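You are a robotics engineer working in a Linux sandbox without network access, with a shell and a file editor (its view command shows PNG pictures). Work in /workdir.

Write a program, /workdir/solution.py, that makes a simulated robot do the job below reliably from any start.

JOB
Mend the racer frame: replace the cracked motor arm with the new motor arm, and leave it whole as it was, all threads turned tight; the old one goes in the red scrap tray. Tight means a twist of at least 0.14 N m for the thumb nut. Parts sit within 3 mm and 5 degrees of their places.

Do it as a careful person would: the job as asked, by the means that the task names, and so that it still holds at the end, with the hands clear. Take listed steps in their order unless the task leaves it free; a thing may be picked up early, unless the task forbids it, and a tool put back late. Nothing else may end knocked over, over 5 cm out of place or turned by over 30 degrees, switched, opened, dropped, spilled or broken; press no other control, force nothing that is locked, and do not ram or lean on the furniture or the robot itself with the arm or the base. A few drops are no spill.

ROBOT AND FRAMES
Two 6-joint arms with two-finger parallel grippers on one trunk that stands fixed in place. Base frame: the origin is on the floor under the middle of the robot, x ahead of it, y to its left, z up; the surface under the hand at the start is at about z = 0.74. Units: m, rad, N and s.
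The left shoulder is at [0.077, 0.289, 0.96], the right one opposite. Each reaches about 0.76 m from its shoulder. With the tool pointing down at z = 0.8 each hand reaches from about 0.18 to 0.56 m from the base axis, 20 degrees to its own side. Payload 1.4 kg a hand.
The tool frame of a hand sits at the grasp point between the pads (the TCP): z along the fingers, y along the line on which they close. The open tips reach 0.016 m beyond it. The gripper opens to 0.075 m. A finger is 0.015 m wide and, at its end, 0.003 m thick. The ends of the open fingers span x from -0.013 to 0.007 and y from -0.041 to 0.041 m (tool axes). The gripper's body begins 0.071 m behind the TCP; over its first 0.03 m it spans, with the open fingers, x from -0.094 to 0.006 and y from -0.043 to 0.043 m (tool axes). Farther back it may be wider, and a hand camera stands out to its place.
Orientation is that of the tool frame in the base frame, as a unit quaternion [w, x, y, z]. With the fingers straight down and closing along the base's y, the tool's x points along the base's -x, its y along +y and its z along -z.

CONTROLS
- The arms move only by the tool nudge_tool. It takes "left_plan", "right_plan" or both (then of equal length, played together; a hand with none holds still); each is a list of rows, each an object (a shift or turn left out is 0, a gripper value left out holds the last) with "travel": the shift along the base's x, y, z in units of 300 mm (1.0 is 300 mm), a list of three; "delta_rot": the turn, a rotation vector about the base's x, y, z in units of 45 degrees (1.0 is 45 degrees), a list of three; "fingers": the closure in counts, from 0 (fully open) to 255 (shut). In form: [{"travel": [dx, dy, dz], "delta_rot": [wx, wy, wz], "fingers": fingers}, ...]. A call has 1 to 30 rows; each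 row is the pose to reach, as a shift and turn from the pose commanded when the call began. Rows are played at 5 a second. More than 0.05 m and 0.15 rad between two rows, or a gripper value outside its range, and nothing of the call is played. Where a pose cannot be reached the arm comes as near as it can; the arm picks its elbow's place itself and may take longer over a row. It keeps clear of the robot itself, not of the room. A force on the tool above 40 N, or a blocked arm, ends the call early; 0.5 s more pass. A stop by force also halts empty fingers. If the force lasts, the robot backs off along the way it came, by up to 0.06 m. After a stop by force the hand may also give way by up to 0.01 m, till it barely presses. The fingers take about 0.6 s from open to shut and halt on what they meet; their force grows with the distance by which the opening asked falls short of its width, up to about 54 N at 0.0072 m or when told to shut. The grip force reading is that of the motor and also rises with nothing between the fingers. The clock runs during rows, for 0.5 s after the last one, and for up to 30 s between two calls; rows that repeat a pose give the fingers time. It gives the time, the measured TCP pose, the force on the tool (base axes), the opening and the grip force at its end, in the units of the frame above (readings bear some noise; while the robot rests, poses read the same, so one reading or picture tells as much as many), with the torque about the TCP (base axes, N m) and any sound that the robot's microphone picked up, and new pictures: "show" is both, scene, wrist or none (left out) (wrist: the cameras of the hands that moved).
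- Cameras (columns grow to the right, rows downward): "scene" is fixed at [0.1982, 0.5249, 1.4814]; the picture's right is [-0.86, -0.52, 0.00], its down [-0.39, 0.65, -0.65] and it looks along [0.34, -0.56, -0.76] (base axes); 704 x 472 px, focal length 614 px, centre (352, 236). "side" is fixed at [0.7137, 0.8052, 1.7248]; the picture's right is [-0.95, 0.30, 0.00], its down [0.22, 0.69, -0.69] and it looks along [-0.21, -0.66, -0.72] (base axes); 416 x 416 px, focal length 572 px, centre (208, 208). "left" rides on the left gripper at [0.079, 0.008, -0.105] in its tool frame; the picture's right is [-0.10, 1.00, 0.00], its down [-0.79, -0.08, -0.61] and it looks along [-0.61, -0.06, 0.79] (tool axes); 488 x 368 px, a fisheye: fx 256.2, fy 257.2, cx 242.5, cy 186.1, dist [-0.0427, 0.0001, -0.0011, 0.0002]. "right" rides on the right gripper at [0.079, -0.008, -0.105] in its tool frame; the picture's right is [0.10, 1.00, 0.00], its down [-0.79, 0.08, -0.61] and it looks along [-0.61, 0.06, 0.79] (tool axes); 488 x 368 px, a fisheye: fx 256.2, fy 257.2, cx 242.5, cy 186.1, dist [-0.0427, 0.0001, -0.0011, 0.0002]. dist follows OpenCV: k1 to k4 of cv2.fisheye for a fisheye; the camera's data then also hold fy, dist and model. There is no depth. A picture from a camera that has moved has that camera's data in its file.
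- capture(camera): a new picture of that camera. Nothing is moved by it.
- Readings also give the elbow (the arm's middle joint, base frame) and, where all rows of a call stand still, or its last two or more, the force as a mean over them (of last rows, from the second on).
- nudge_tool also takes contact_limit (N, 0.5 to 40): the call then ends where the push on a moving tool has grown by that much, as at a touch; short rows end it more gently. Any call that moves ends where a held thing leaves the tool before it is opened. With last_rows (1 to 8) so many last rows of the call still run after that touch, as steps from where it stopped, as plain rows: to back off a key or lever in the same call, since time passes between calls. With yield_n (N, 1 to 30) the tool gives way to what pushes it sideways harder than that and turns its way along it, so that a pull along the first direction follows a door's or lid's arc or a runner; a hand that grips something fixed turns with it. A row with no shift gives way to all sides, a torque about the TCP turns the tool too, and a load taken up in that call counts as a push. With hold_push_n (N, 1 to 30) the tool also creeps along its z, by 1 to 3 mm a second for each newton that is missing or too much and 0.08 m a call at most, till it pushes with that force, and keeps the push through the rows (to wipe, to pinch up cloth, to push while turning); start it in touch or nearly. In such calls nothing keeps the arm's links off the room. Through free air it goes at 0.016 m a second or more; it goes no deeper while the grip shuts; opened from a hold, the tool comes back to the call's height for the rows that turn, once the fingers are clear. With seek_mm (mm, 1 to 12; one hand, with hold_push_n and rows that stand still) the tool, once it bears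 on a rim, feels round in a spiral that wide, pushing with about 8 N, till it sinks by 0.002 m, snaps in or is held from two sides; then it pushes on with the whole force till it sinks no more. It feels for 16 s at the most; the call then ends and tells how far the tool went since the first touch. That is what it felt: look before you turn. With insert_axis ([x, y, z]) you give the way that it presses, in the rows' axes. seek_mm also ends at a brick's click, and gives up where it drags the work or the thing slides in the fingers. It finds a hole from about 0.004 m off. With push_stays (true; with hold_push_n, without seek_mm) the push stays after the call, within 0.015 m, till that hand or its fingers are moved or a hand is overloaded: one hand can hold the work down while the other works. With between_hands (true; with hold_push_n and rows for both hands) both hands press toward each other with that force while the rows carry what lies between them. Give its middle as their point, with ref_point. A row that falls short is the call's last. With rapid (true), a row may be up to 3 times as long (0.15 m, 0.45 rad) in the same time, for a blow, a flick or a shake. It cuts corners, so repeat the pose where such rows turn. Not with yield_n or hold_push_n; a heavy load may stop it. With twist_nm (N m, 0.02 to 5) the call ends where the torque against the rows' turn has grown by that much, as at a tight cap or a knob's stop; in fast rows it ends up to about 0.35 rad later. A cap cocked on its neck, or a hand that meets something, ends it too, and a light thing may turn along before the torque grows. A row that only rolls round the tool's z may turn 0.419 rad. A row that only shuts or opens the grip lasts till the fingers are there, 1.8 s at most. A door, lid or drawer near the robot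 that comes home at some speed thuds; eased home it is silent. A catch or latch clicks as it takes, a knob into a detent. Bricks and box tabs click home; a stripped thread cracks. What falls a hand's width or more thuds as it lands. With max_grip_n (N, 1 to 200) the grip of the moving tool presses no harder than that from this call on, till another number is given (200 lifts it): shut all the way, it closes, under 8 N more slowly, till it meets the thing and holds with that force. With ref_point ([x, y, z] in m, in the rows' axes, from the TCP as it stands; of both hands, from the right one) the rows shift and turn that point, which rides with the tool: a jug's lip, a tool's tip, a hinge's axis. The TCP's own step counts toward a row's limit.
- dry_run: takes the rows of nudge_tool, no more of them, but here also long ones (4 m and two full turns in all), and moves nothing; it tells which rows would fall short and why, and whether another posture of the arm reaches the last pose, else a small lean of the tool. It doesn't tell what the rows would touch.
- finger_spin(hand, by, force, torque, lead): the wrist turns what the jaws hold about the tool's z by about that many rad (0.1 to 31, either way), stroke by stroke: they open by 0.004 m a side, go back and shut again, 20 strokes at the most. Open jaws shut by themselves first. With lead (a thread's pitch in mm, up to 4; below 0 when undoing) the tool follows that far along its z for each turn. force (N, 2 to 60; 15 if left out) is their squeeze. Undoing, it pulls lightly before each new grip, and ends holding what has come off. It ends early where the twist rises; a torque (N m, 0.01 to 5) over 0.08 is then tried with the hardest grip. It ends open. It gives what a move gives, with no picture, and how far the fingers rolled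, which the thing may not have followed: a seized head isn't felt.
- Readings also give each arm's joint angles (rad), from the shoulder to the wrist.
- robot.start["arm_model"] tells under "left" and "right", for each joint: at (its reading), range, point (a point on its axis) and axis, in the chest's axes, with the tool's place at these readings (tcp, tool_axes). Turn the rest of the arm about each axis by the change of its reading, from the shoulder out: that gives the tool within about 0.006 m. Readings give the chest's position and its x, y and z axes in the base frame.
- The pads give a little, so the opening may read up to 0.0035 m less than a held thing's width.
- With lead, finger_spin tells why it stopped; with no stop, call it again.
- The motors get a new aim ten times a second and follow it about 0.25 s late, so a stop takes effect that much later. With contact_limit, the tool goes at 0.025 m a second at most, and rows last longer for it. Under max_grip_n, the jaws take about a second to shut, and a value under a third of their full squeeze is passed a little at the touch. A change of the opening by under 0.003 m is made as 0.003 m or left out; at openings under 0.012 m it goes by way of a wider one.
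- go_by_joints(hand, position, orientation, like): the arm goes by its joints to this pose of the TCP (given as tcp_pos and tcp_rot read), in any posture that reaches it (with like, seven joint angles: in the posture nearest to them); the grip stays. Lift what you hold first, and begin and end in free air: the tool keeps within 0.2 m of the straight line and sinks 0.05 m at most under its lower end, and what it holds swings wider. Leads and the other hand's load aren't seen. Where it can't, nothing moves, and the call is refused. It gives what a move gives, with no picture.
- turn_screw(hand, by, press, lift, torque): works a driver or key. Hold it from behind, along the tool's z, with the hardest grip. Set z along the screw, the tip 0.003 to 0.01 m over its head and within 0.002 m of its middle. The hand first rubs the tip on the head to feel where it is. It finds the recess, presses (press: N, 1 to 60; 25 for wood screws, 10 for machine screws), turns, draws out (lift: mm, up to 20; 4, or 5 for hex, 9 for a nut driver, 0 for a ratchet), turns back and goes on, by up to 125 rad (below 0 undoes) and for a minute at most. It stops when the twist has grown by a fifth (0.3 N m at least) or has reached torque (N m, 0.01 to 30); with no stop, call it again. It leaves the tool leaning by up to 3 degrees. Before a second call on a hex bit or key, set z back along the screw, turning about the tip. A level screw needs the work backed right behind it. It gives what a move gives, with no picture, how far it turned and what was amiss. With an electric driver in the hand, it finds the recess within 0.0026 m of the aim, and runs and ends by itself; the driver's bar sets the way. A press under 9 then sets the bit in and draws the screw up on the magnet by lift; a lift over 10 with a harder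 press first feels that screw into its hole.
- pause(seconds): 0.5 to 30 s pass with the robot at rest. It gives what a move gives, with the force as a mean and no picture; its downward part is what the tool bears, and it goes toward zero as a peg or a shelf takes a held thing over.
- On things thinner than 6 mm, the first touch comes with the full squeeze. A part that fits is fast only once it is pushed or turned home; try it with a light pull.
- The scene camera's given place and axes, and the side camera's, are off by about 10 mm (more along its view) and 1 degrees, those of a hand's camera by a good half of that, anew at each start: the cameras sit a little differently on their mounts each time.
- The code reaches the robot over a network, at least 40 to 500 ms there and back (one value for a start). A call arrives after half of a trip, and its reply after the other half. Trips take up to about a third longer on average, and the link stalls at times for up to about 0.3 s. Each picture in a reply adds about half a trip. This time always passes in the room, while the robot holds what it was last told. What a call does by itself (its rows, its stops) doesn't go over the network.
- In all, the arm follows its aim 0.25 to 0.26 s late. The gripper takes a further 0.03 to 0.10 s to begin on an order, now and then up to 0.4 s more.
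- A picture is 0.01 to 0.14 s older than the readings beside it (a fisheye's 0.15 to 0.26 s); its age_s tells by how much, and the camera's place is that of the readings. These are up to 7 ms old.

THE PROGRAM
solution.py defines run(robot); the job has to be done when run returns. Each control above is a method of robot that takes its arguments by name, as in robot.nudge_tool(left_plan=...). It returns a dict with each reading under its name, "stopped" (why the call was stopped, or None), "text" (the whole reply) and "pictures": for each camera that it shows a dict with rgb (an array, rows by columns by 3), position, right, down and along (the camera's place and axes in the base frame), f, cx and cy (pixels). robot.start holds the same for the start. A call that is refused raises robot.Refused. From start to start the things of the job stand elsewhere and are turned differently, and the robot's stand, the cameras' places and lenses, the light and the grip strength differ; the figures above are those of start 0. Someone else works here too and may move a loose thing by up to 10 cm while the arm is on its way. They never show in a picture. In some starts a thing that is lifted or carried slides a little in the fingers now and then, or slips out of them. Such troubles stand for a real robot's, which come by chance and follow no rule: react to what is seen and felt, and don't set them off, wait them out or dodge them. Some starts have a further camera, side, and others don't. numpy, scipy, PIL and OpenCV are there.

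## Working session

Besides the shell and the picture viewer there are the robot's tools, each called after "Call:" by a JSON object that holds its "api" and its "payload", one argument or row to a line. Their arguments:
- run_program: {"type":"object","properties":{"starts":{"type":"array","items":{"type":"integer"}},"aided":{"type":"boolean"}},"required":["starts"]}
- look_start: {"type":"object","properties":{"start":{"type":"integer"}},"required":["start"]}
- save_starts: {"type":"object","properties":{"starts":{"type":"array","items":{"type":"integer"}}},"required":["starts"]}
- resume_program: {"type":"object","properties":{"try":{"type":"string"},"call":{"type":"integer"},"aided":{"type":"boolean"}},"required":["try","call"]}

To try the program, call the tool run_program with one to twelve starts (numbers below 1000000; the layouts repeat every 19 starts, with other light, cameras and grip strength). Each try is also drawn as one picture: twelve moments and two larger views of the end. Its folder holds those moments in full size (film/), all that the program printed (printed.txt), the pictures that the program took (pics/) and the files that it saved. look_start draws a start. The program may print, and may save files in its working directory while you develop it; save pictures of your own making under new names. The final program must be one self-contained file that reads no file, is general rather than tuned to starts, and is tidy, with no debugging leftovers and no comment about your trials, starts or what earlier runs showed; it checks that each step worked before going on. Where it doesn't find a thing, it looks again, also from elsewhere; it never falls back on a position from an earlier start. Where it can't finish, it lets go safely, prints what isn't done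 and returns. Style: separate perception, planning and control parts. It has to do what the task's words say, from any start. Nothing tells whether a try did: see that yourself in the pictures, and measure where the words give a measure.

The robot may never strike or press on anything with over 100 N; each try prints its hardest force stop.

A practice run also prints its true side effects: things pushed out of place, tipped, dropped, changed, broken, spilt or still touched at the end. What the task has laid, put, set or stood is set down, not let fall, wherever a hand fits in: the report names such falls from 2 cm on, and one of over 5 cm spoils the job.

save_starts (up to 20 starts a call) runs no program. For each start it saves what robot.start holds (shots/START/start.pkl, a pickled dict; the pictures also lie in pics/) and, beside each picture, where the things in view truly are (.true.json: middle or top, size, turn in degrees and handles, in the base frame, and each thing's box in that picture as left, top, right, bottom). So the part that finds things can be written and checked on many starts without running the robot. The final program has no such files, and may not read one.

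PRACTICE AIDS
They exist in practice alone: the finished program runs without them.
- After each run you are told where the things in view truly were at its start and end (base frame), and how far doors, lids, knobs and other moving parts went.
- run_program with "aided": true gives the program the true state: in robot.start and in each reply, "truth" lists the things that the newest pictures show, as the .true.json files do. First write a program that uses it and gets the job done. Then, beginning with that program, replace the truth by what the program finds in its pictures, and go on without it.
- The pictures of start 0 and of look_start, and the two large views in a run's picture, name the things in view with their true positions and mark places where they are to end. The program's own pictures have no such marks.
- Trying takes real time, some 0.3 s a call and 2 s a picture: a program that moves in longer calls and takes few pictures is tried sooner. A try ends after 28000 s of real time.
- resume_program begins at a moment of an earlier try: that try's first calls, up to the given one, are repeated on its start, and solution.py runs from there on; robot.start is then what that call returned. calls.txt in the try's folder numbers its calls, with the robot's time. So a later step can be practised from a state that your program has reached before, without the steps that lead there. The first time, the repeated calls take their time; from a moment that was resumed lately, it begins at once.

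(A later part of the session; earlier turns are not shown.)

```bash
cd /workdir/dev; cat job.py bench.py
```

```text
RUNNING_GRIP, HARDEST_GRIP = 22, 200
TIGHT_TWIST, LEAST_TWIST = 0.3, 0.21
ATTEMPTS = 7
TURNING_OPENING = (NUT.grip.width + 12) * MM


def spaced(start, end, step=0.135):
    return np.linspace(start, end, max(1, math.ceil(abs(end - start) / step)) + 1)


class NutDriver:
    """Works one thumb nut with the left hand's fingers, stroke by stroke about its stud."""

    def __init__(self, handler, nut, seat):
        self.handler, self.bench, self.nut, self.seat = handler, handler.bench, nut, seat
        self.hand, self.turns, self.sweep = handler.hands["left"], 0.0, None

    def prepare(self):
        self.handler.engage(self.hand.side)
        if not self.hand.hold:
            self.sweep = self.handler.planner.sweep(self.hand.arm, self.bench.body.world @ self.seat)

    @property
    def turns_per_stroke(self):
        return (self.sweep.high - self.sweep.low) / (2 * math.pi)

    @property
    def height(self):
        """How far the nut is seen to stand above its seat."""
        return self.nut.state[2, 3] - self.seat[2, 3]

    @property
    def heading(self):
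        return yaw_of(self.hand.arm.world @ inverse(grip_pose(self.sweep.lean)))

    @property
    def on_stud(self):
        return self.bench.seated(self.nut, self.seat, THREAD_TURNS * THREAD_PITCH + 3 * MM)

    def tool(self, heading, rise=0.0):
        return flat_pose(*carry(self.nut.world, np.array(NUT.grip.spot) * MM + (0, 0, rise)), heading) @ grip_pose(self.sweep.lean)

    def arc(self, start, end, opening, rise=0.0):
        return self.hand.rows_along([self.tool(heading, rise) for heading in spaced(start, end)[1:]], opening)

    def stroke(self, start, end, force, show="none"):
        """Shut the fingers and turn the nut from one heading to another."""
        self.hand.play([(self.hand.aim_joints, 0.0)] * 5 + self.arc(start, end, 0.0, -0.5 * MM), show, max_grip_n=force)
        if abs(self.hand.arm.opening - NUT.grip.width * MM) > 3 * MM:
            raise Setback("the fingers did not shut on the thumb nut")
        turns = (end - start) / (2 * math.pi)
        self.turns += turns
        height = np.clip(self.height + turns * THREAD_PITCH, 0, THREAD_TURNS * THREAD_PITCH)
        self.nut.state = raised(self.nut.state, height - self.height)
        self.nut.loosen(spread((0.05, 0.05, 0.3), 0))
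        self.bench.body.loosen(flat_spread(0.5, 0.5))

    def swing_back(self, end):
        """Open the fingers and turn them back for the next stroke."""
        self.hand.play([(self.hand.aim_joints, TURNING_OPENING)] * 2 + self.arc(self.heading, end, TURNING_OPENING))
        self.handler.check(self.hand, self.nut)
        self.handler.align(self.hand, self.nut, partial(self.tool, end),
                           lambda: offsets(self.hand.arm.world, self.tool(end), [(0, 0, 0.016)]), 2 * MM, 2.2 * MM, 4)

    def comes_off(self, heading):
        """Try whether the gripped nut lifts off its stud. If it does, the hand holds it."""
        height, free = self.height, False
        try:
            self.handler.take_hold(self.hand, Hold.upright(self.hand.arm, self.nut, heading - yaw_of(self.nut.world), self.sweep.lean))
            self.bench.observe(self.hand.side)
            free = self.handler.draw_out(self.hand, 3.5 * MM)
        finally:
            if not free:
                self.leave_on_stud(height)
        return free

    def leave_on_stud(self, height):
        self.hand.hold = None
        self.nut.put(raised(self.seat, height), spread(0.2, 0), self.bench.body)

    def unscrew(self):
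        """Turn the nut off its stud; the hand holds it afterwards."""
        self.prepare()
        low = self.sweep.low
        self.handler.close_in(self.hand, self.nut, NUT.grip, partial(self.tool, low))
        for _ in range(math.ceil(2 * THREAD_TURNS / self.turns_per_stroke)):
            if abs(self.height / THREAD_PITCH - self.turns) > 1.3:
                self.turns = self.height / THREAD_PITCH
            safe = THREAD_TURNS - self.turns_per_stroke / 2 - self.turns
            share = safe / math.ceil(safe / self.turns_per_stroke) if safe > 0.02 else self.turns_per_stroke
            high = low + share * 2 * math.pi
            self.stroke(low, high, HARDEST_GRIP if self.turns < 1 else GRIP_FORCE, "none" if safe > 0.02 else "wrist")
            if safe <= 0.02 and self.comes_off(high):
                return
            self.swing_back(low)
        raise Setback("the thumb nut does not come off")

    def catch_thread(self, reach):
        """Rub the held nut over its stud and turn it. It has taken the thread if it stays in line against a sideways push."""
        hand, body = self.hand, self.bench.body
        seats = [self.seat @ flat_pose(0, 0, THREAD_TURNS * THREAD_PITCH, heading - hand.hold.heading - yaw_of(body.world))
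                 for heading in spaced(self.sweep.high - 5 * DEG, self.sweep.low)]
        self.handler.offer(hand, seats[0])

        def tool(seat, along, aside, up):
            return hand.bringing(body.world @ seat @ flat_pose(0, 0, up, hand.hold.heading)
                                 @ flat_pose(along, aside, 0, -hand.hold.heading))

        rub = [tool(seats[0], share * reach, 0, -3 * MM) for share in (0, 0.5, 1, 1, 0.5, 0, -0.5, -1, -1, -0.5)]
        push = [tool(seats[-1], 0, 4 * MM, 0)] * 2
        hand.play(hand.rows_along(rub + [tool(seat, 0, 0, -3 * MM) for seat in seats] + push))
        body.loosen(flat_spread(0.5, 0.5))
        self.handler.check(hand, body)
        _, aside, up = (inverse(body.world @ seats[-1] @ flat_pose(0, 0, 0, hand.hold.heading)) @ self.nut.world)[:3, 3]
        return abs(aside) < 1.2 * MM and up < 2 * MM

    def start_on_thread(self):
        """Fetch the nut, and leave it on the top of its thread with the fingers ready for a stroke."""
        hand = self.handler.fetch(self.nut, leans=[self.sweep.lean], sides=[self.hand.side])
        for reach in np.array([3, 4, 5, 6]) * MM:
            across, up = offsets(self.nut.world, self.bench.body.world @ self.seat, self.nut.holes())
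            touching = across < 5 * MM and up < THREAD_TURNS * THREAD_PITCH + 3 * MM
            if (touching and not self.handler.draw_out(hand, 3.5 * MM)) or self.catch_thread(reach):
                self.turns = THREAD_TURNS - self.turns_per_stroke
                self.leave_on_stud(self.turns * THREAD_PITCH)
                hand.open(TURNING_OPENING)
                return self.swing_back(self.sweep.high)
        raise Setback("the thumb nut does not take to its thread")

    def run_down(self):
        for _ in range(math.ceil(1.5 * THREAD_TURNS / self.turns_per_stroke)):
            if self.height < 0.3 * MM or (self.turns < self.turns_per_stroke and self.height < 1 * MM):
                return
            if self.height > (self.turns + 1.5) * THREAD_PITCH:
                break
            self.stroke(self.sweep.high, self.sweep.low, RUNNING_GRIP)
            self.swing_back(self.sweep.high)
        raise Setback("the thumb nut does not run down its thread")

    def tighten(self):
        """Turn in short steps until the wrist feels the nut tight, or the fingers slip at a twist that is enough."""
        hand, headings = self.hand, spaced(self.sweep.high, self.sweep.low, 12 * DEG)
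        hard_steps = 0
        for _ in range(math.ceil(2.5 / self.turns_per_stroke)):
            hand.shut(HARDEST_GRIP)
            for start, end in zip(headings, headings[1:]):
                rows = self.arc(start, end, 0.0)
                hand.play(rows + rows[-1:], "none")
                twist = hand.reply[hand.side + "_torque"][2]
                hard_steps += twist > LEAST_TWIST
                if twist > TIGHT_TWIST or hard_steps > 4:
                    self.turns = 0.0
                    hand.open(NUT.grip.opening)
                    return
            self.swing_back(self.sweep.high)
        raise Setback("the thumb nut does not get tight")

    def screw_on(self):
        self.prepare()
        if self.on_stud:
            self.handler.close_in(self.hand, self.nut, NUT.grip, partial(self.tool, self.sweep.high))
            self.turns = self.height / THREAD_PITCH
            if self.turns > THREAD_TURNS - 1.5:
                self.hand.shut(GRIP_FORCE)
                self.comes_off(self.sweep.high)
        if not self.on_stud:
            self.start_on_thread()
        self.run_down()
        self.tighten()
        self.hand.glide(raised(self.hand.arm.world, 0.025), 0.006)
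        self.handler.check(self.hand, self.nut)


class Repair:
    """The job's steps. Each may be begun again after a setback, and takes up where things stand."""

    def __init__(self, robot):
        self.handler = Handler(robot)
        self.bench, self.cracked, self.seat = self.handler.bench, None, None
        self.drivers = [NutDriver(self.handler, nut, seat) for nut, seat in zip(self.bench.nuts, NUT_SEATS)]

    def steps(self):
        return [("finding the racer and its cracked arm", self.survey),
                *(("taking a thumb nut off", partial(self.remove_nut, driver)) for driver in self.drivers),
                ("taking the clamp plate off", partial(self.handler.put_aside, self.bench.plate)),
                ("putting the cracked arm in the scrap tray", self.scrap_cracked),
                ("fitting the new arm", lambda: self.fit(self.bench.spare, self.seat)),
                ("putting the clamp plate back", lambda: self.fit(self.bench.plate, PLATE_SEAT)),
                *(("screwing a thumb nut on", driver.screw_on) for driver in self.drivers)]

    def survey(self):
        """Find the racer and its cracked arm, from further viewpoints if need be, and roughly the new arm and the tray."""
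        bench, names = self.bench, [*self.bench.fixed_cameras, "left"]
        for lookout in LOOKOUTS:
            if any(bench.find_racer(name) for name in names):
                for name in names:
                    bench.register(name)
                self.cracked = bench.find_cracked()
            if self.cracked:
                break
            self.handler.look_at(lookout, WIDE_VIEW)
            self.handler.refresh()
        else:
            raise Setback("the racer and its cracked arm are nowhere to be seen")
        self.seat = ARM_SEATS[bench.fitted.index(self.cracked)]
        bench.find_leaflet()
        for part in (bench.spare, bench.tray):
            part.state = bench.jig.world
            bench.find_roughly(part, bench.fixed_cameras, 0.35)

    def remove_nut(self, driver):
        if driver.on_stud:
            driver.unscrew()
        self.handler.put_aside(driver.nut)

    def scrap_cracked(self):
        handler, tray = self.handler, self.bench.tray
        for part in (tray, self.cracked):
            if not part.placed:
                handler.seek(part)
        if not self.cracked.parent and self.bench.in_tray(self.cracked) and not handler.planner.any_hold(self.cracked):
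            return
        places = [flat_pose(0, 0, TRAY_FLOOR, yaw * DEG) @ flat_pose(-70 * MM, 0, 0) for yaw in (0, 180, 15, -15, 195, 165)]
        hand = handler.fetch(self.cracked, [tray.world @ place for place in places], sides=("right", "left"))
        rates = [min(0.1, handler.planner.rate(hand.hold, [tray.world @ place])) for place in places]
        if max(rates) < 0:
            handler.park(hand)
            raise Setback("the scrap tray is out of this hand's reach")
        handler.set_down(hand, lambda: tray.world @ places[np.argmax(rates)], tray)
        if not self.bench.in_tray(self.cracked):
            raise Setback("the cracked motor arm does not lie in the scrap tray")

    def fit(self, part, seat):
        body = self.bench.body
        if self.bench.seated(part, seat, 1.5 * MM):
            return
        hand = self.handler.fetch(part, [body.world @ seat], FITTING_LEANS)
        for _ in range(5):
            across, up = self.handler.offer(hand, seat)
            if across < 2 * MM and up < HOME:
                return self.handler.let_go(hand, seat, body)
        self.handler.park(hand)
        raise Setback(f"the {part.kind.name} did not go home")

    def withdraw(self):
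        """Set down whatever a hand still holds, and move both hands clear."""
        if self.handler.holder():
            self.handler.park(self.handler.holder())
        for hand in self.handler.hands.values():
            self.handler.rest(hand)


def attempt(robot, name, step):
    """Begin a step again and again until it has worked. Gives whether it has."""
    for _ in range(ATTEMPTS):
        try:
            step()
            return True
        except (Setback, robot.Refused) as trouble:
            print(f"Setback while {name}: {trouble}.")
    return False


def run(robot):
    repair = Repair(robot)
    steps = repair.steps()
    while steps and attempt(robot, *steps[0]):
        steps.pop(0)
    left = [name for name, _ in steps]
    if not attempt(robot, "clearing the hands", repair.withdraw):
        left.append("clearing the hands")
    print("Not done: " + "; ".join(left) + "." if left else "The racer is mended.")


class Bench:
    """What is known about the things on the table, and the ways to measure them in pictures."""

    def __init__(self, start):
        belief = self.belief = Belief()
        self.arms = {side: Arm(belief, start, side) for side in ("left", "right")}
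        self.views = {name: View(picture) for name, picture in start["pictures"].items()}
        self.fixed_cameras = [name for name in self.views if name not in self.arms]
        self.cameras = {name: self.arms[name].camera if name in self.arms else
                        Body(belief, frame=view.reported, covariance=spread((9, 9, 17), 1.2)) for name, view in self.views.items()}
        self.tables = {name: table_look(view, view.reported) for name, view in self.views.items()}
        self.table = Body(belief, TABLE_SHAPE, flat_pose(0, 0, TABLE_HEIGHT))
        self.jig, self.body = Body(belief, JIG_SHAPE), Body(belief, BODY_SHAPE)
        self.fitted = [Part(belief, ARM) for _ in ARM_SEATS]
        self.nuts = [Part(belief, NUT) for _ in NUT_SEATS]
        self.plate, self.spare, self.tray = Part(belief, PLATE), Part(belief, ARM), Part(belief, TRAY)
        for arm in self.arms.values():
            self.calibrate(arm)
        self.box, self.leaflet = Part(belief, BOX), Body(belief, LEAFLET_SHAPE)
        self.box_fit = 0.6
        self.parts = [*self.fitted, *self.nuts, self.plate, self.spare, self.tray, self.box]

    def calibrate(self, arm):
        """Measure how a hand's camera sits on its mount, from the fingers' outline."""
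        view, camera = self.views[arm.side], arm.camera
        arm.fingers.shape = finger_shapes(arm.opening, True)
        backdrop = Body(self.belief, BACKDROP_SHAPE, np.eye(4), camera)
        sighting = Sighting(view, camera, [arm.fingers], [backdrop])
        outline, frames = sighting.outline(), sighting.frames([arm.fingers])
        span = np.arange(-16, 16.1) * MM
        shifts = np.stack(np.meshgrid(span, span, span[::2] * 2.25), -1).reshape(-1, 3)
        support = outline.support(view.project(outline.seen(frames)[:, None] - shifts)).mean(0)
        change = np.zeros(len(self.belief.doubt))
        change[camera.span][:3] = shifts[(support - 0.003 * ((shifts / MM / MOUNT_ERRORS) ** 2).sum(1)).argmax()]
        sighting.fit(change, (4, 3, 2.5, 1.5, 1.5))

    @property
    def things(self):
        return [thing for thing in (self.table, self.jig, self.body, self.leaflet, *self.parts) if thing.placed]

    @property
    def racer(self):
        return [self.body, self.jig, *(part for part in self.parts if part.parent is self.body)]

    def load_of(self, name):
        """The part in the hand that carries this camera, if there is one."""
        return next((part for part in self.parts if name in self.arms and part.parent is self.arms[name]), None)

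    def covers(self, name):
        if name not in self.arms:
            return []
        self.arms[name].fingers.shape = finger_shapes(self.arms[name].opening)
        return [self.arms[name].fingers]

    def overhead(self, name):
        load = [self.load_of(name)] if self.load_of(name) else []
        return Overhead(self.views[name], self.cameras[name].world, self.tables[name], self.covers(name) + load)

    def sighting(self, name, group):
        return Sighting(self.views[name], self.cameras[name], group, self.things + self.covers(name))

    def find_racer(self, name):
        """Search a picture for the whole racer. Gives whether it was found."""
        score, frame = self.overhead(name).locate(RACER_MARKS, WORK_AREA, np.arange(-90, 90, 5) * DEG)
        self.jig.put(frame, flat_spread(40, 6))
        self.body.put(np.eye(4), flat_spread(0.5, 0.4), self.jig)
        for part, seat in zip(self.fitted, ARM_SEATS):
            part.put(seat, flat_spread(0.4, 0.5), self.body)
        self.plate.put(PLATE_SEAT, flat_spread(0.4, 0.3), self.body)
        for nut, seat in zip(self.nuts, NUT_SEATS):
            nut.put(seat, spread(0.2, 0), self.body)
        return self.register(name)

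    def register(self, name):
        """Bring a picture in line with the racer, which may show well away from where it is expected."""
        centre, camera = self.jig.world, self.cameras[name]
        marks = {look: spots for look, spots in RACER_MARKS.items() if look != "green" or self.plate.parent is self.body}
        _, frame = self.overhead(name).locate(marks, centre[:2, 3] + [[-0.11], [0.11]], yaw_of(centre) + np.arange(-15, 16, 3) * DEG)
        twist = twist_between(np.eye(4), inverse(centre) @ frame, np.zeros(3))
        change = self.belief.explain(self.jig.slope_against(camera), twist, spread(1, 1))
        return self.sighting(name, self.racer).confirm([change], WIDE, 60)

    def find_cracked(self):
        """The fitted arm that bears the red tape, or None if no picture shows it clearly."""
        scores = np.zeros(len(self.fitted))
        for name in self.views:
            overhead = self.overhead(name)
            for k, part in enumerate(self.fitted):
                x, y, z = carry(part.world, (79 * MM, 0, 6 * MM))
                scores[k] = max(scores[k], overhead.layer("red", [x - CELL, x, x + CELL], [y - CELL, y, y + CELL], z - TABLE_HEIGHT, 0).mean())
        if scores.max() < 0.5 or np.sort(scores)[-2] > 0.25:
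            return None
        cracked = self.fitted[scores.argmax()]
        cracked.kind, cracked.shape = CRACKED, CRACKED.shape
        return cracked

    def see_racer(self, name, target=None):
        """Measure the racer and what sits on it. Gives whether it shows, with the target in its place."""
        for part in self.racer[2:]:
            if part.kind is not NUT:
                part.jostle(0.1, 0.2)
        self.body.loosen(flat_spread(0.1, 0.1))
        sighting = self.sighting(name, self.racer)
        return sighting.confirm(least=60) and not (target in self.racer[2:] and sighting.misses(target) and not target.askew)

    def see_load(self, name):
        """Measure how the part in a hand sits: as before, or slid along the pads if that fits clearly better."""
        load, before = self.load_of(name), self.belief.remember()
        pads = inverse(load.state) @ pose((0, 0, 8 * MM))
        steady, slid = self.sighting(name, [load]), self.sighting(name, [load])
        load.loosen(spread(0.05, 0.1), pads)
        steady.confirm()
        unmoved = self.belief.remember()
        self.belief.recall(before)
        load.loosen(spread((3, 0.5, 3), (1, 6, 1)), pads)
        if not (slid.confirm(least=steady.agreeing.sum() + 8) and slid.share > max(0.65, steady.share + 0.12)):
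            self.belief.recall(unmoved)

    def observe(self, name, target=None):
        """Update the estimate from a camera's newest picture. Gives whether the target shows where it is expected."""
        if self.load_of(name):
            self.see_load(name)
        racer_seen = self.see_racer(name, target)
        if target is None or target in self.racer:
            return target is None or racer_seen
        target.jostle(0.7, 1)
        return self.sighting(name, [target]).confirm() or target.askew

    def height_on_racer(self, part):
        return carry(inverse(self.body.world) @ part.world, part.holes().mean(0))[2]

    def parting(self, name):
        """What a picture shows while a hand lifts a part off the racer: its height on the racer, and the racer's over the jig."""
        memory, part = self.belief.remember(), self.load_of(name)
        under = carry(inverse(self.body.world) @ part.world, part.holes().mean(0))
        self.body.loosen(spread((0.7, 0.7, 2.5), (1.5, 1.5, 0.7)))
        for arm in self.fitted:
            if arm.parent is self.body:
                arm.loosen(spread(0.2, (1, 4, 0.3)), pose(arm.holes().mean(0)))
        seen = self.see_racer(name)
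        height, lift = self.height_on_racer(part), carry(self.body.state, under)[2] - under[2] if seen else math.inf
        self.belief.recall(memory)
        return height, lift

    def search(self, name, part):
        """Search a picture for a part that stands on the table. Gives how well it fits, and a rough pose."""
        taken = [other.spot()[:2] for other in self.fitted if other.placed and part is self.spare]

        def allowed(spots, yaw):
            spots = spots + carry(flat_pose(0, 0, 0, yaw), np.array(part.kind.grip.spot) * MM)[:2]
            return np.all([np.linalg.norm(spots - spot, axis=-1) > 15 * MM for spot in taken], axis=0)

        yaws = yaw_of(part.world) + np.arange(-180, 180, 5 * part.kind.symmetry) / part.kind.symmetry * DEG
        return self.overhead(name).locate(part.kind.marks, WORK_AREA, yaws, allowed)

    def find_roughly(self, part, names, least):
        """Note where some pictures show a part on the table, if it fits this well. Gives how well it does."""
        score, frame = max((self.search(name, part) for name in names), key=lambda found: found[0])
        if score > least:
            part.put(frame, flat_spread(5, 5))
        return score

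    def find_leaflet(self):
        """Note where the bare table ends behind the jig."""
        area = self.jig.world[:2, 3] + [(0.11, -0.15), (0.3, 0.15)]
        score, frame = max((self.overhead(name).locate(LEAFLET_MARKS, area, np.arange(-24, 25, 2) * DEG) for name in self.fixed_cameras),
                           key=lambda found: found[0])
        if score > 0.3:
            self.leaflet.put(frame, spread(0, 0))

    def follow_box(self):
        """Take the receiver box's place from the fixed cameras, unless they have had a clearly better view of it."""
        self.box_fit = max(self.box_fit, self.find_roughly(self.box, self.fixed_cameras, 0.93 * self.box_fit))

    def glimpse(self, name):
        return Glimpse(self.views[name], self.cameras[name].world, self.tables[name], self.things, self.covers(name))

    def hunt(self, part, glimpses, middle, reach):
        floors = [thing for thing in (self.table, self.jig, self.tray) if thing.placed]
        return Hunt(part.kind, glimpses, middle, floors, self.things).find(reach)

    def adopt(self, name, part, frame):
        """Take a found pose as a part's; or that pose set level on the floor under it, if a picture bears that out."""
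        core, memory = np.array(part.kind.fall.core) * MM, self.belief.remember()
        if part.kind.symmetry == 2 and abs(wrap(yaw_of(frame) - yaw_of(part.world))) > 90 * DEG:
            frame = frame @ flat_pose(0, 0, 0, math.pi)
        part.put(flat_pose(*carry(frame, core)[:2], TABLE_HEIGHT, yaw_of(frame)) @ pose((-core[0], 0, 0)), flat_spread(3, 3))
        part.state = raised(part.state, TRAY_FLOOR * self.in_tray(part) + JIG_FLOOR * part.within(self.jig, JIG_OUTSIDE))
        if tilt_of(frame) < 40 * DEG and abs(offsets(frame, part.state, [core])[1]) < 7 * MM:
            sighting = self.sighting(name, [part])
            if sighting.confirm() and (sighting.share > 0.75 or tilt_of(frame) < 5 * DEG):
                return
        self.belief.recall(memory)
        part.put(frame, spread(0, 0))
        part.loosen(spread(1.5, 4 if part.kind is NUT else (4, 2, 1)), pose(core))
        if not part.toppled and carry(frame, core)[2] > TABLE_HEIGHT + 0.025 and part.within(self.jig, 1.3 * JIG_OUTSIDE):
            part.attach(self.body)

    def in_tray(self, part):
        return part.placed and self.tray.placed and part.within(self.tray, TRAY_INSIDE)

    def seated(self, part, seat, leeway):
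        """Whether a part sits on the racer, in line with a seat and no more than the leeway above it."""
        across, up = offsets(part.state, seat, part.holes())
        return part.parent is self.body and across < 2.5 * MM and up < leeway

    def room(self, names, ignored):
        """For each cell of the work area, the distance to what isn't bare table."""
        xs, ys = (np.arange(low, high, CELL) for low, high in WORK_AREA.T)
        bare = np.max([self.overhead(name).layer("table", xs, ys, 0, 0) for name in names], axis=0)
        bare = np.pad(cv2.medianBlur(bare, 3)[1:-1, 1:-1] > 0.5, 1).astype(np.uint8)
        for thing in self.things:
            for solid in thing.shape if thing not in (self.table, self.leaflet, ignored) else ():
                cells = np.round((carry(thing.world, solid.corners)[:, :2] - WORK_AREA[0]) / CELL).astype(np.int32)
                cv2.fillConvexPoly(bare, cv2.convexHull(cells[:, [1, 0]]), 0)
        return cv2.distanceTransform(bare, cv2.DIST_L2, 5) * CELL
```

```bash
cd /workdir/dev; cat skills.py hand.py
```

```text
GRIP_FORCE = 40
HOME = 2.8 * MM
REST_PLACES = {"left": (0.26, 0.37), "right": (0.26, -0.37)}
REST_HEIGHT = TABLE_HEIGHT + 0.16
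LOOKOUTS = [np.array([x, y, TABLE_HEIGHT]) for x in (0.5, 0.3) for y in (0.15, 0.33, -0.03, 0.51, -0.21)]
CLOSE_VIEW, WIDE_VIEW = 0.2, 0.28


class Handler:
    """Finds parts, picks them up, and sets them down or fits them, under the eye of the hand's camera."""

    def __init__(self, robot):
        self.robot, self.bench = robot, Bench(robot.start)
        self.planner = Planner(self.bench)
        self.hands = {side: Hand(robot, self.bench, side) for side in self.bench.arms}
        self.empty_grabs = []

    def refresh(self):
        for name in self.bench.fixed_cameras:
            self.bench.views[name] = View(self.robot.capture(camera=name)["pictures"][name])

    def rest(self, hand):
        if not hand.resting:
            hand.travel(pose((*REST_PLACES[hand.side], REST_HEIGHT)) @ grip_pose(LEANS[0]))
            hand.resting = True

    def engage(self, side):
        """The hand of this side, with the other one out of its way."""
        for hand in self.hands.values():
            if hand.side != side:
                self.rest(hand)
        return self.hands[side]

    def holder(self):
        return next((hand for hand in self.hands.values() if hand.hold), None)

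    def look_at(self, spot, distance, target=None, swing=0, lean=0):
        """Point a hand's camera at a spot. Gives the hand, and whether the target shows where it is expected."""
        hand = self.holder() or self.engage("left" if spot[1] > -0.03 else "right")
        tool = self.planner.viewpoint(hand.arm, spot, distance, swing, lean)
        if tool is None:
            hand.wait()
        else:
            hand.travel(tool, None if hand.hold else FULL_OPENING)
        return hand, self.bench.observe(hand.side, target)

    def map_room(self, part):
        """Tell the planner where the table is bare, or bears nothing but this part."""
        self.refresh()
        self.bench.follow_box()
        self.planner.room = self.bench.room(self.bench.views, part)

    def hunt(self, part, spot, distance, reach):
        """Look at a spot from three sides. Gives the likeliest poses of a part around it, each with its fit."""
        glimpses = [self.bench.glimpse(self.look_at(spot, distance, None, swing, lean)[0].side)
                    for swing, lean in ((-55, 15), (55, 15), (0, -10))]
        return self.bench.hunt(part, glimpses, spot, reach)

    def finds(self, part, lookouts):
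        """Poses that a part may have, with their fit: each seen from a lookout, and again from close by."""
        core, visited = np.array(part.kind.fall.core) * MM, []
        for lookout in lookouts:
            for rough, frame in self.hunt(part, lookout, WIDE_VIEW, 0.11):
                spot = carry(frame, core)
                if rough < 0.5 * part.kind.fall.sure or any(np.linalg.norm(spot - other) < 0.015 for other in visited):
                    continue
                visited.append(spot)
                for score, close in self.hunt(part, spot, CLOSE_VIEW, 0.025)[:1]:
                    doubts = sum(np.linalg.norm(spot - grab) < 0.015 for grab in self.empty_grabs)
                    doubts += np.linalg.norm(carry(close, core) - spot) > 6 * MM
                    yield score * 0.7 ** doubts, close

    def seek_fallen(self, part, lookouts):
        """Search for a part that may lie anywhere, and in any way. Gives whether it was found."""
        best, frame = 0.6 * part.kind.fall.sure, None
        for score, found in self.finds(part, lookouts):
            if score > best:
                best, frame = score, found
            if best > part.kind.fall.sure:
                break
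        if frame is not None:
            hand, _ = self.look_at(carry(frame, np.array(part.kind.grip.spot) * MM), CLOSE_VIEW, lean=10)
            self.bench.adopt(hand.side, part, frame)
        return part.placed

    def seek_tray(self, tray, lookouts):
        """Search for the tray with all cameras, and make sure of it from above. Gives whether it was found."""
        for lookout in lookouts:
            hand, _ = self.look_at(lookout, WIDE_VIEW)
            self.refresh()
            if self.bench.find_roughly(tray, [hand.side, *self.bench.fixed_cameras], 0.25) > 0.25:
                if self.look_at(tray.spot(), WIDE_VIEW, tray, lean=10)[1]:
                    return True
                tray.lose()
        return False

    def seek(self, part):
        """Find a part: where it was last, and then from one lookout after another."""
        last = part.spot()
        if part.parent is self.bench.body and not part.askew and self.look_at(last, CLOSE_VIEW, part, lean=10)[1]:
            return
        last[2] = TABLE_HEIGHT + 0.01
        lookouts = sorted([last, *LOOKOUTS], key=lambda spot: np.linalg.norm(spot - last))
        part.lose()
        if not (self.seek_tray if part is self.bench.tray else self.seek_fallen)(part, lookouts):
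            raise Setback(f"the {part.kind.name} is nowhere to be seen")

    def check(self, hand, target):
        """Measure a thing in the hand's newest picture or a second one; if it has left its place, find it and start over."""
        if self.bench.observe(hand.side, target):
            return
        hand.wait()
        if self.bench.observe(hand.side, target):
            return
        if target is self.bench.body:
            self.bench.register(hand.side)
            raise Setback("the racer was not where it was expected")
        self.seek(target)
        raise Setback(f"the {target.kind.name} was not where it was expected")

    def align(self, hand, target, goal, gaps, sideways, vertical, tries=12):
        """Correct the tool toward goal() until gaps() are within tolerance, or it bears on something."""
        for _ in range(tries):
            across, up = gaps()
            if up > -vertical and (hand.pressing or (across < sideways and up < vertical)):
                return
            hand.steer(goal())
            self.check(hand, target)

    def close_in(self, hand, part, grip, tool):
        """Bring the open fingers down around a part, to the tool pose that tool() gives."""
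        def gaps(height):
            return offsets(hand.arm.world, raised(tool(), height), [(x, 0, 0.016) for x in (-0.02, 0.02)])

        clear = (grip.height + 10) * MM
        hand.travel(tool(), grip.opening)
        self.check(hand, part)
        hand.glide(raised(tool(), clear))
        self.check(hand, part)
        self.align(hand, part, lambda: raised(tool(), clear), partial(gaps, clear), 2.5 * MM, 6 * MM)
        hand.glide(tool(), 0.005)
        self.check(hand, part)
        self.align(hand, part, tool, partial(gaps, 0), (1.5 if part.parent else 3.5) * MM, 1.3 * MM)
        across, up = gaps(0)
        if across > (3.5 if part.parent else 6) * MM or abs(up) > (4 if hand.pressing else 2.5) * MM:
            self.planner.failed_tools.append(tool())
            raise Setback(f"the fingers did not get around the {part.kind.name}")

    def take_hold(self, hand, hold):
        """Note that the shut fingers hold a part: centred between them and square to their pads."""
        part, forced = hold.part, [1, 3, 5]
        if abs(hand.arm.opening - hold.grip.width * MM) > (5 if hold.rolling else 3) * MM:
            self.empty_grabs.append(carry(part.world, np.array(part.kind.fall.core) * MM))
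            raise Setback(f"the fingers did not shut on the {part.kind.name}")
        part.attach(hand.arm)
        part.loosen(spread((0.7, 20, 0.5), (10, 1, 20)), hold.frame)
        slip = twist_between(np.eye(4), grip_pose(hold.lean) @ part.state @ hold.frame, np.zeros(3))
        slope = self.bench.belief.rows(part, adjoint(inverse(hold.frame)))
        self.bench.belief.impose(slope[forced], -slip[forced], (0.3 * MM, 0.7 * DEG, 0.5 * DEG))
        hand.hold = hold

    def draw_out(self, hand, rise):
        """Raise the held part off the racer in small steps. If the racer comes along, set it back and give False."""
        bench = self.bench
        start, bottom = inverse(bench.body.world) @ hand.arm.world, bench.height_on_racer(hand.hold.part)
        for _ in range(16):
            risen = hand.arm.world[2, 3] - (bench.body.world @ start)[2, 3]
            hand.steer(raised(bench.body.world @ start, max(risen, 0) + 4 * MM))
            bench.body.loosen(flat_spread(0.4, 0.4))
            height, lift = bench.parting(hand.side)
            if lift > 2 * MM:
                break
            if lift < 1 * MM:
                bench.observe(hand.side)
            if height > bottom + rise:
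                return True
        hand.glide(raised(bench.body.world @ start, -1 * MM), 0.002)
        bench.body.loosen(flat_spread(0.7, 0.7))
        return False

    def pick(self, hold):
        hand, part = self.engage(hold.arm.side), hold.part
        self.close_in(hand, part, hold.grip, lambda: part.world @ hold.tool)
        seat = part.state if part.parent is self.bench.body else None
        hand.shut(GRIP_FORCE)
        self.take_hold(hand, hold)
        self.bench.observe(hand.side)
        if seat is not None and not self.draw_out(hand, (part.kind.depth + 1) * MM):
            self.let_go(hand, seat, self.bench.body)
            raise Setback(f"the {part.kind.name} clings to the racer")
        hand.glide(raised(hand.arm.world, 15 * MM), 0.005)
        self.bench.observe(hand.side)
        return hand

    def move_aside(self, part, acceptable=lambda frame: True):
        """Set a part down on a bare spot of the table, rolled toward upright if it has toppled."""
        self.map_room(part)
        hold = self.planner.any_hold(part)
        if not hold:
            raise Setback(f"the {part.kind.name} cannot be reached")
        self.park(self.pick(hold), acceptable)

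    def stand_up(self, part):
        """See to it that a part's place is known, and that it stands level."""
        for _ in range(6):
            if not part.placed or part.askew:
                self.seek(part)
            if not part.askew:
                return
            self.move_aside(part)
        raise Setback(f"the {part.kind.name} does not stand up")

    def fetch(self, part, goals=(), leans=LEANS, sides=("left", "right")):
        """Get a part into a hand so that it can be put at one of the goals, if need be by way of a better place."""
        if self.holder() and self.holder().hold.rolling:
            self.park(self.holder())
        if self.holder():
            return self.holder()
        arms = [self.bench.arms[side] for side in sides]
        for _ in range(3):
            self.stand_up(part)
            self.map_room(part)
            hold = self.planner.hold(part, arms, part.world, goals, leans)
            if hold:
                return self.pick(hold)
            self.move_aside(part, lambda frame: self.planner.hold(part, arms, frame, goals, leans))
        raise Setback(f"the {part.kind.name} cannot be taken the right way")

    def let_go(self, hand, frame, parent=None):
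        """Open the fingers and rise. The part is then expected at a pose in the room or in its parent, unless it may roll."""
        part, grip, rolling = hand.hold.part, hand.hold.grip, hand.hold.rolling
        hand.open(grip.opening)
        part.put(frame, flat_spread(3, 3) if parent is None else flat_spread(0.7, 0.7), parent)
        if rolling:
            part.lose()
        hand.glide(raised(hand.arm.world, (grip.height + 16) * MM), 0.006)
        self.check(hand, None if rolling else part)

    def set_down(self, hand, place, target=None):
        """Set the held part down on a level surface, at the pose that place() gives."""
        part = hand.hold.part
        hand.travel(hand.bringing(place()))
        self.check(hand, target)
        for height in (12 * MM, -7 * MM, -15 * MM):
            hand.glide(hand.bringing(raised(place(), height)), 0.01 if height > 0 else 0.004)
            self.check(hand, target)
            if height < 0 and offsets(part.world, raised(place(), height), part.holes())[1] > 3.5 * MM:
                break
        surface, foot = place()[2, 3], part.along(hand.hold.grip.spot[:1])
        if offsets(part.world, place(), foot)[1] > 9 * MM:
            raise Setback(f"the {part.kind.name} does not come down")
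        if hand.hold.rolling:
            return self.let_go(hand, part.world)
        part.bear_on(self.bench.table, surface - TABLE_HEIGHT, foot[0], 1 * MM)
        self.let_go(hand, levelled(part.world, surface))

    def park(self, hand, acceptable=lambda frame: True):
        """Set the held part down on a bare spot of the table."""
        self.map_room(hand.hold.part)
        frame = self.planner.parking(hand.hold, acceptable)
        if frame is None:
            raise Setback(f"there is no room to set the {hand.hold.part.kind.name} down")
        self.set_down(hand, lambda: frame)

    def put_aside(self, part):
        """See to it that a part stands on the bare table."""
        if self.holder():
            self.park(self.holder())
        self.stand_up(part)
        if part.world[2, 3] > TABLE_HEIGHT + 2 * MM:
            self.move_aside(part)

    def offer(self, hand, seat):
        """Line the held part up over a seat on the racer, and lower it as far as it goes. Gives what is left of the way."""
        part, body = hand.hold.part, self.bench.body
        poised = (part.kind.depth + 3) * MM

        def tool(height):
            return hand.bringing(raised(body.world @ seat, height))

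        def gaps(height):
            return offsets(part.world, raised(body.world @ seat, height), part.holes())

        if gaps(0)[0] > 10 * MM:
            hand.travel(tool(0))
            self.check(hand, body)
        for height, step in ((poised + 8 * MM, 0.008), (poised, 0.003)):
            hand.glide(tool(height), step)
            self.check(hand, body)
        self.align(hand, body, partial(tool, poised), partial(gaps, poised), 0.65 * MM, 2.2 * MM)
        stalls, lowest = 0, gaps(0)[1]
        while stalls < (1 if lowest < HOME else 4) and lowest > -0.5 * MM:
            hand.steer(tool(lowest - 3 * MM))
            self.check(hand, body)
            up = gaps(0)[1]
            stalls, lowest = 0 if up < lowest - 0.6 * MM else stalls + 1, min(up, lowest)
        return gaps(0)


PRESSING_FORCE = 4.5
# How far each joint's command must lead the joint before friction lets it follow, in rad.
DEAD_BAND = np.array([5, 15, 11, 12, 8, 7]) * 1e-3


class Setback(Exception):
    """Something went wrong that trying again may mend."""


def between(start, goal, step, angle=0.1):
    """Poses from one pose to another in steps that slow down at the end."""
    twist = twist_between(start, goal, start[:3, 3])
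    count = max(1, math.ceil(max(np.linalg.norm(twist[:3]) / step, np.linalg.norm(twist[3:]) / angle)))
    shares = np.arange(1, count + 1) / count
    if count > 1:
        shares = np.r_[shares[:-1], 1 - 0.4 / count, 1 - 0.12 / count, 1]
    return [nudged(start, twist * share, start[:3, 3]) for share in shares]


class Hand:
    """Commands one arm, and keeps track of the pose that it was last told to take."""

    def __init__(self, robot, bench, side):
        self.robot, self.bench, self.side, self.arm = robot, bench, side, bench.arms[side]
        self.reply, self.aim_joints, self.hold = robot.start, self.arm.joints, None
        self.resting = self.squeezing = False

    @property
    def pressing(self):
        """Whether the tool bears on something below it."""
        return self.reply[self.side + "_force"][2] > PRESSING_FORCE

    def _plan(self, rows):
        """Rows of joint angles and openings as the robot takes them, with long ones cut in pieces."""
        tool_at, last, plan = self.arm.chain.tool_at, self.aim_joints, []
        for joints, opening in rows:
            twist = twist_between(tool_at(last), tool_at(joints), tool_at(last)[:3, 3])
            count = max(1, math.ceil(max(np.linalg.norm(twist[:3]) / 0.046, np.linalg.norm(twist[3:]) / 0.147)))
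            plan += [(last + (joints - last) * k / count, opening) for k in range(1, count + 1)]
            last = joints
        return plan

    def _row(self, joints, opening):
        aim = self.arm.chain.tool_at(self.aim_joints)
        twist = twist_between(aim, self.arm.chain.tool_at(joints), aim[:3, 3])
        row = {"travel": (twist[:3] / 0.3).tolist(), "delta_rot": (twist[3:] / (45 * DEG)).tolist()}
        if opening is not None:
            row["fingers"] = int(round(255 * (1 - min(1.0, opening / FULL_OPENING))))
        return row

    def play(self, rows, show="wrist", **options):
        """Command a list of (joint angles, opening or None) rows, and take a picture at the end."""
        self.resting = False
        while rows:
            rows = self._plan(rows)
            batch, rows = rows[:30], rows[30:]
            if batch[-1][1] is not None:
                self.squeezing = batch[-1][1] == 0
            self.reply = self.robot.nudge_tool(**{self.side + "_plan": [self._row(*row) for row in batch]},
                                               show="none" if rows else show, **options)
            self.arm.note(self.reply)
            cut_short = self.reply["stopped"] or "out of reach" in self.reply["text"]
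            self.aim_joints = self.arm.joints if cut_short else batch[-1][0]
            if self.side in self.reply.get("pictures", {}):
                self.bench.views[self.side] = View(self.reply["pictures"][self.side])
            if self.hold and (self.arm.opening < 0.6 * self.hold.grip.width * MM or "left the tool" in self.reply["text"]):
                part, self.hold = self.hold.part, None
                part.lose()
                raise Setback(f"the {part.kind.name} slipped out of the fingers")
            if self.reply["stopped"]:
                raise Setback(f"the {self.side} arm was stopped: {self.reply['stopped']}")

    def wait(self):
        """Stand still for a moment, and take a new picture."""
        self.play([(self.aim_joints, None)] * 3)

    def rows_along(self, poses, opening=None):
        """Rows through true tool poses, each joint led by its dead band in the way it is going."""
        rows, last = [], self.arm.joints
        for goal in poses:
            joints = self.arm.joints_for(goal, last)[0]
            rows.append((self.arm.chain.within(joints + DEAD_BAND * np.clip((joints - last) / 0.002, -1, 1)), opening))
            last = joints
        return rows + rows[-1:]

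    def glide(self, goal, step=0.01, opening=None):
        self.play(self.rows_along(between(self.arm.world, goal, step), opening))

    def bringing(self, frame):
        """The tool pose that brings the held part to a pose."""
        return frame @ inverse(self.hold.part.state)

    def lowest(self, tool):
        """The height of the fingertips or of the lowest point of the load, at a tool pose."""
        points = [(0, 0, 0.016)]
        if self.hold:
            points += list(carry(self.hold.part.state, self.hold.part.corners()))
        return carry(tool, points)[:, 2].min()

    def above(self, tool):
        return raised(tool, max(0.0, TRAVEL_HEIGHT - self.lowest(tool)))

    def travel(self, goal, opening=None):
        """Go up to a safe height and across, the way the joints turn, to above a pose."""
        if self.squeezing and not self.hold:
            self.open(self.arm.opening + 15 * MM)
        start, end = self.above(self.arm.world), self.above(goal)
        first, last = self.arm.joints_for(start, self.arm.joints)[0], self.arm.joints_for(end)[0]
        count = math.ceil(np.abs(last - first).max() / 0.1) + 1
        shares = (1 - np.cos(np.arange(1, count) / count * math.pi)) / 4 + np.arange(1, count) / count / 2
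        across = [self.above(self.arm.world_at(first + (last - first) * share)) for share in shares]
        rise = between(self.arm.world, start, 0.015)
        rows = self.rows_along(rise + across + [end])
        self.play([(joints, opening if k >= len(rise) else None) for k, (joints, _) in enumerate(rows)])

    def steer(self, goal):
        """One small correction toward a pose: each joint is pushed on by what it still lacks."""
        miss = self.arm.joints_for(goal, self.arm.joints)[0] - self.arm.joints
        way = np.sign(miss) * (np.abs(miss) > 0.0008)
        lead = self.aim_joints - self.arm.joints
        lead = np.where(way, way * np.clip(way * lead, 0.25 * DEAD_BAND, 3 * DEAD_BAND), 0.8 * lead)
        self.play([(self.arm.chain.within(self.arm.joints + lead + 0.85 * miss), None)] * 2)

    def open(self, opening):
        """Stop pushing, then open the fingers."""
        self.hold = None
        self.play([(self.arm.joints, None)] * 2 + [(self.arm.joints, opening)] * 4)

    def shut(self, force):
        self.play([(self.aim_joints, 0.0)] * 7, max_grip_n=force)
```

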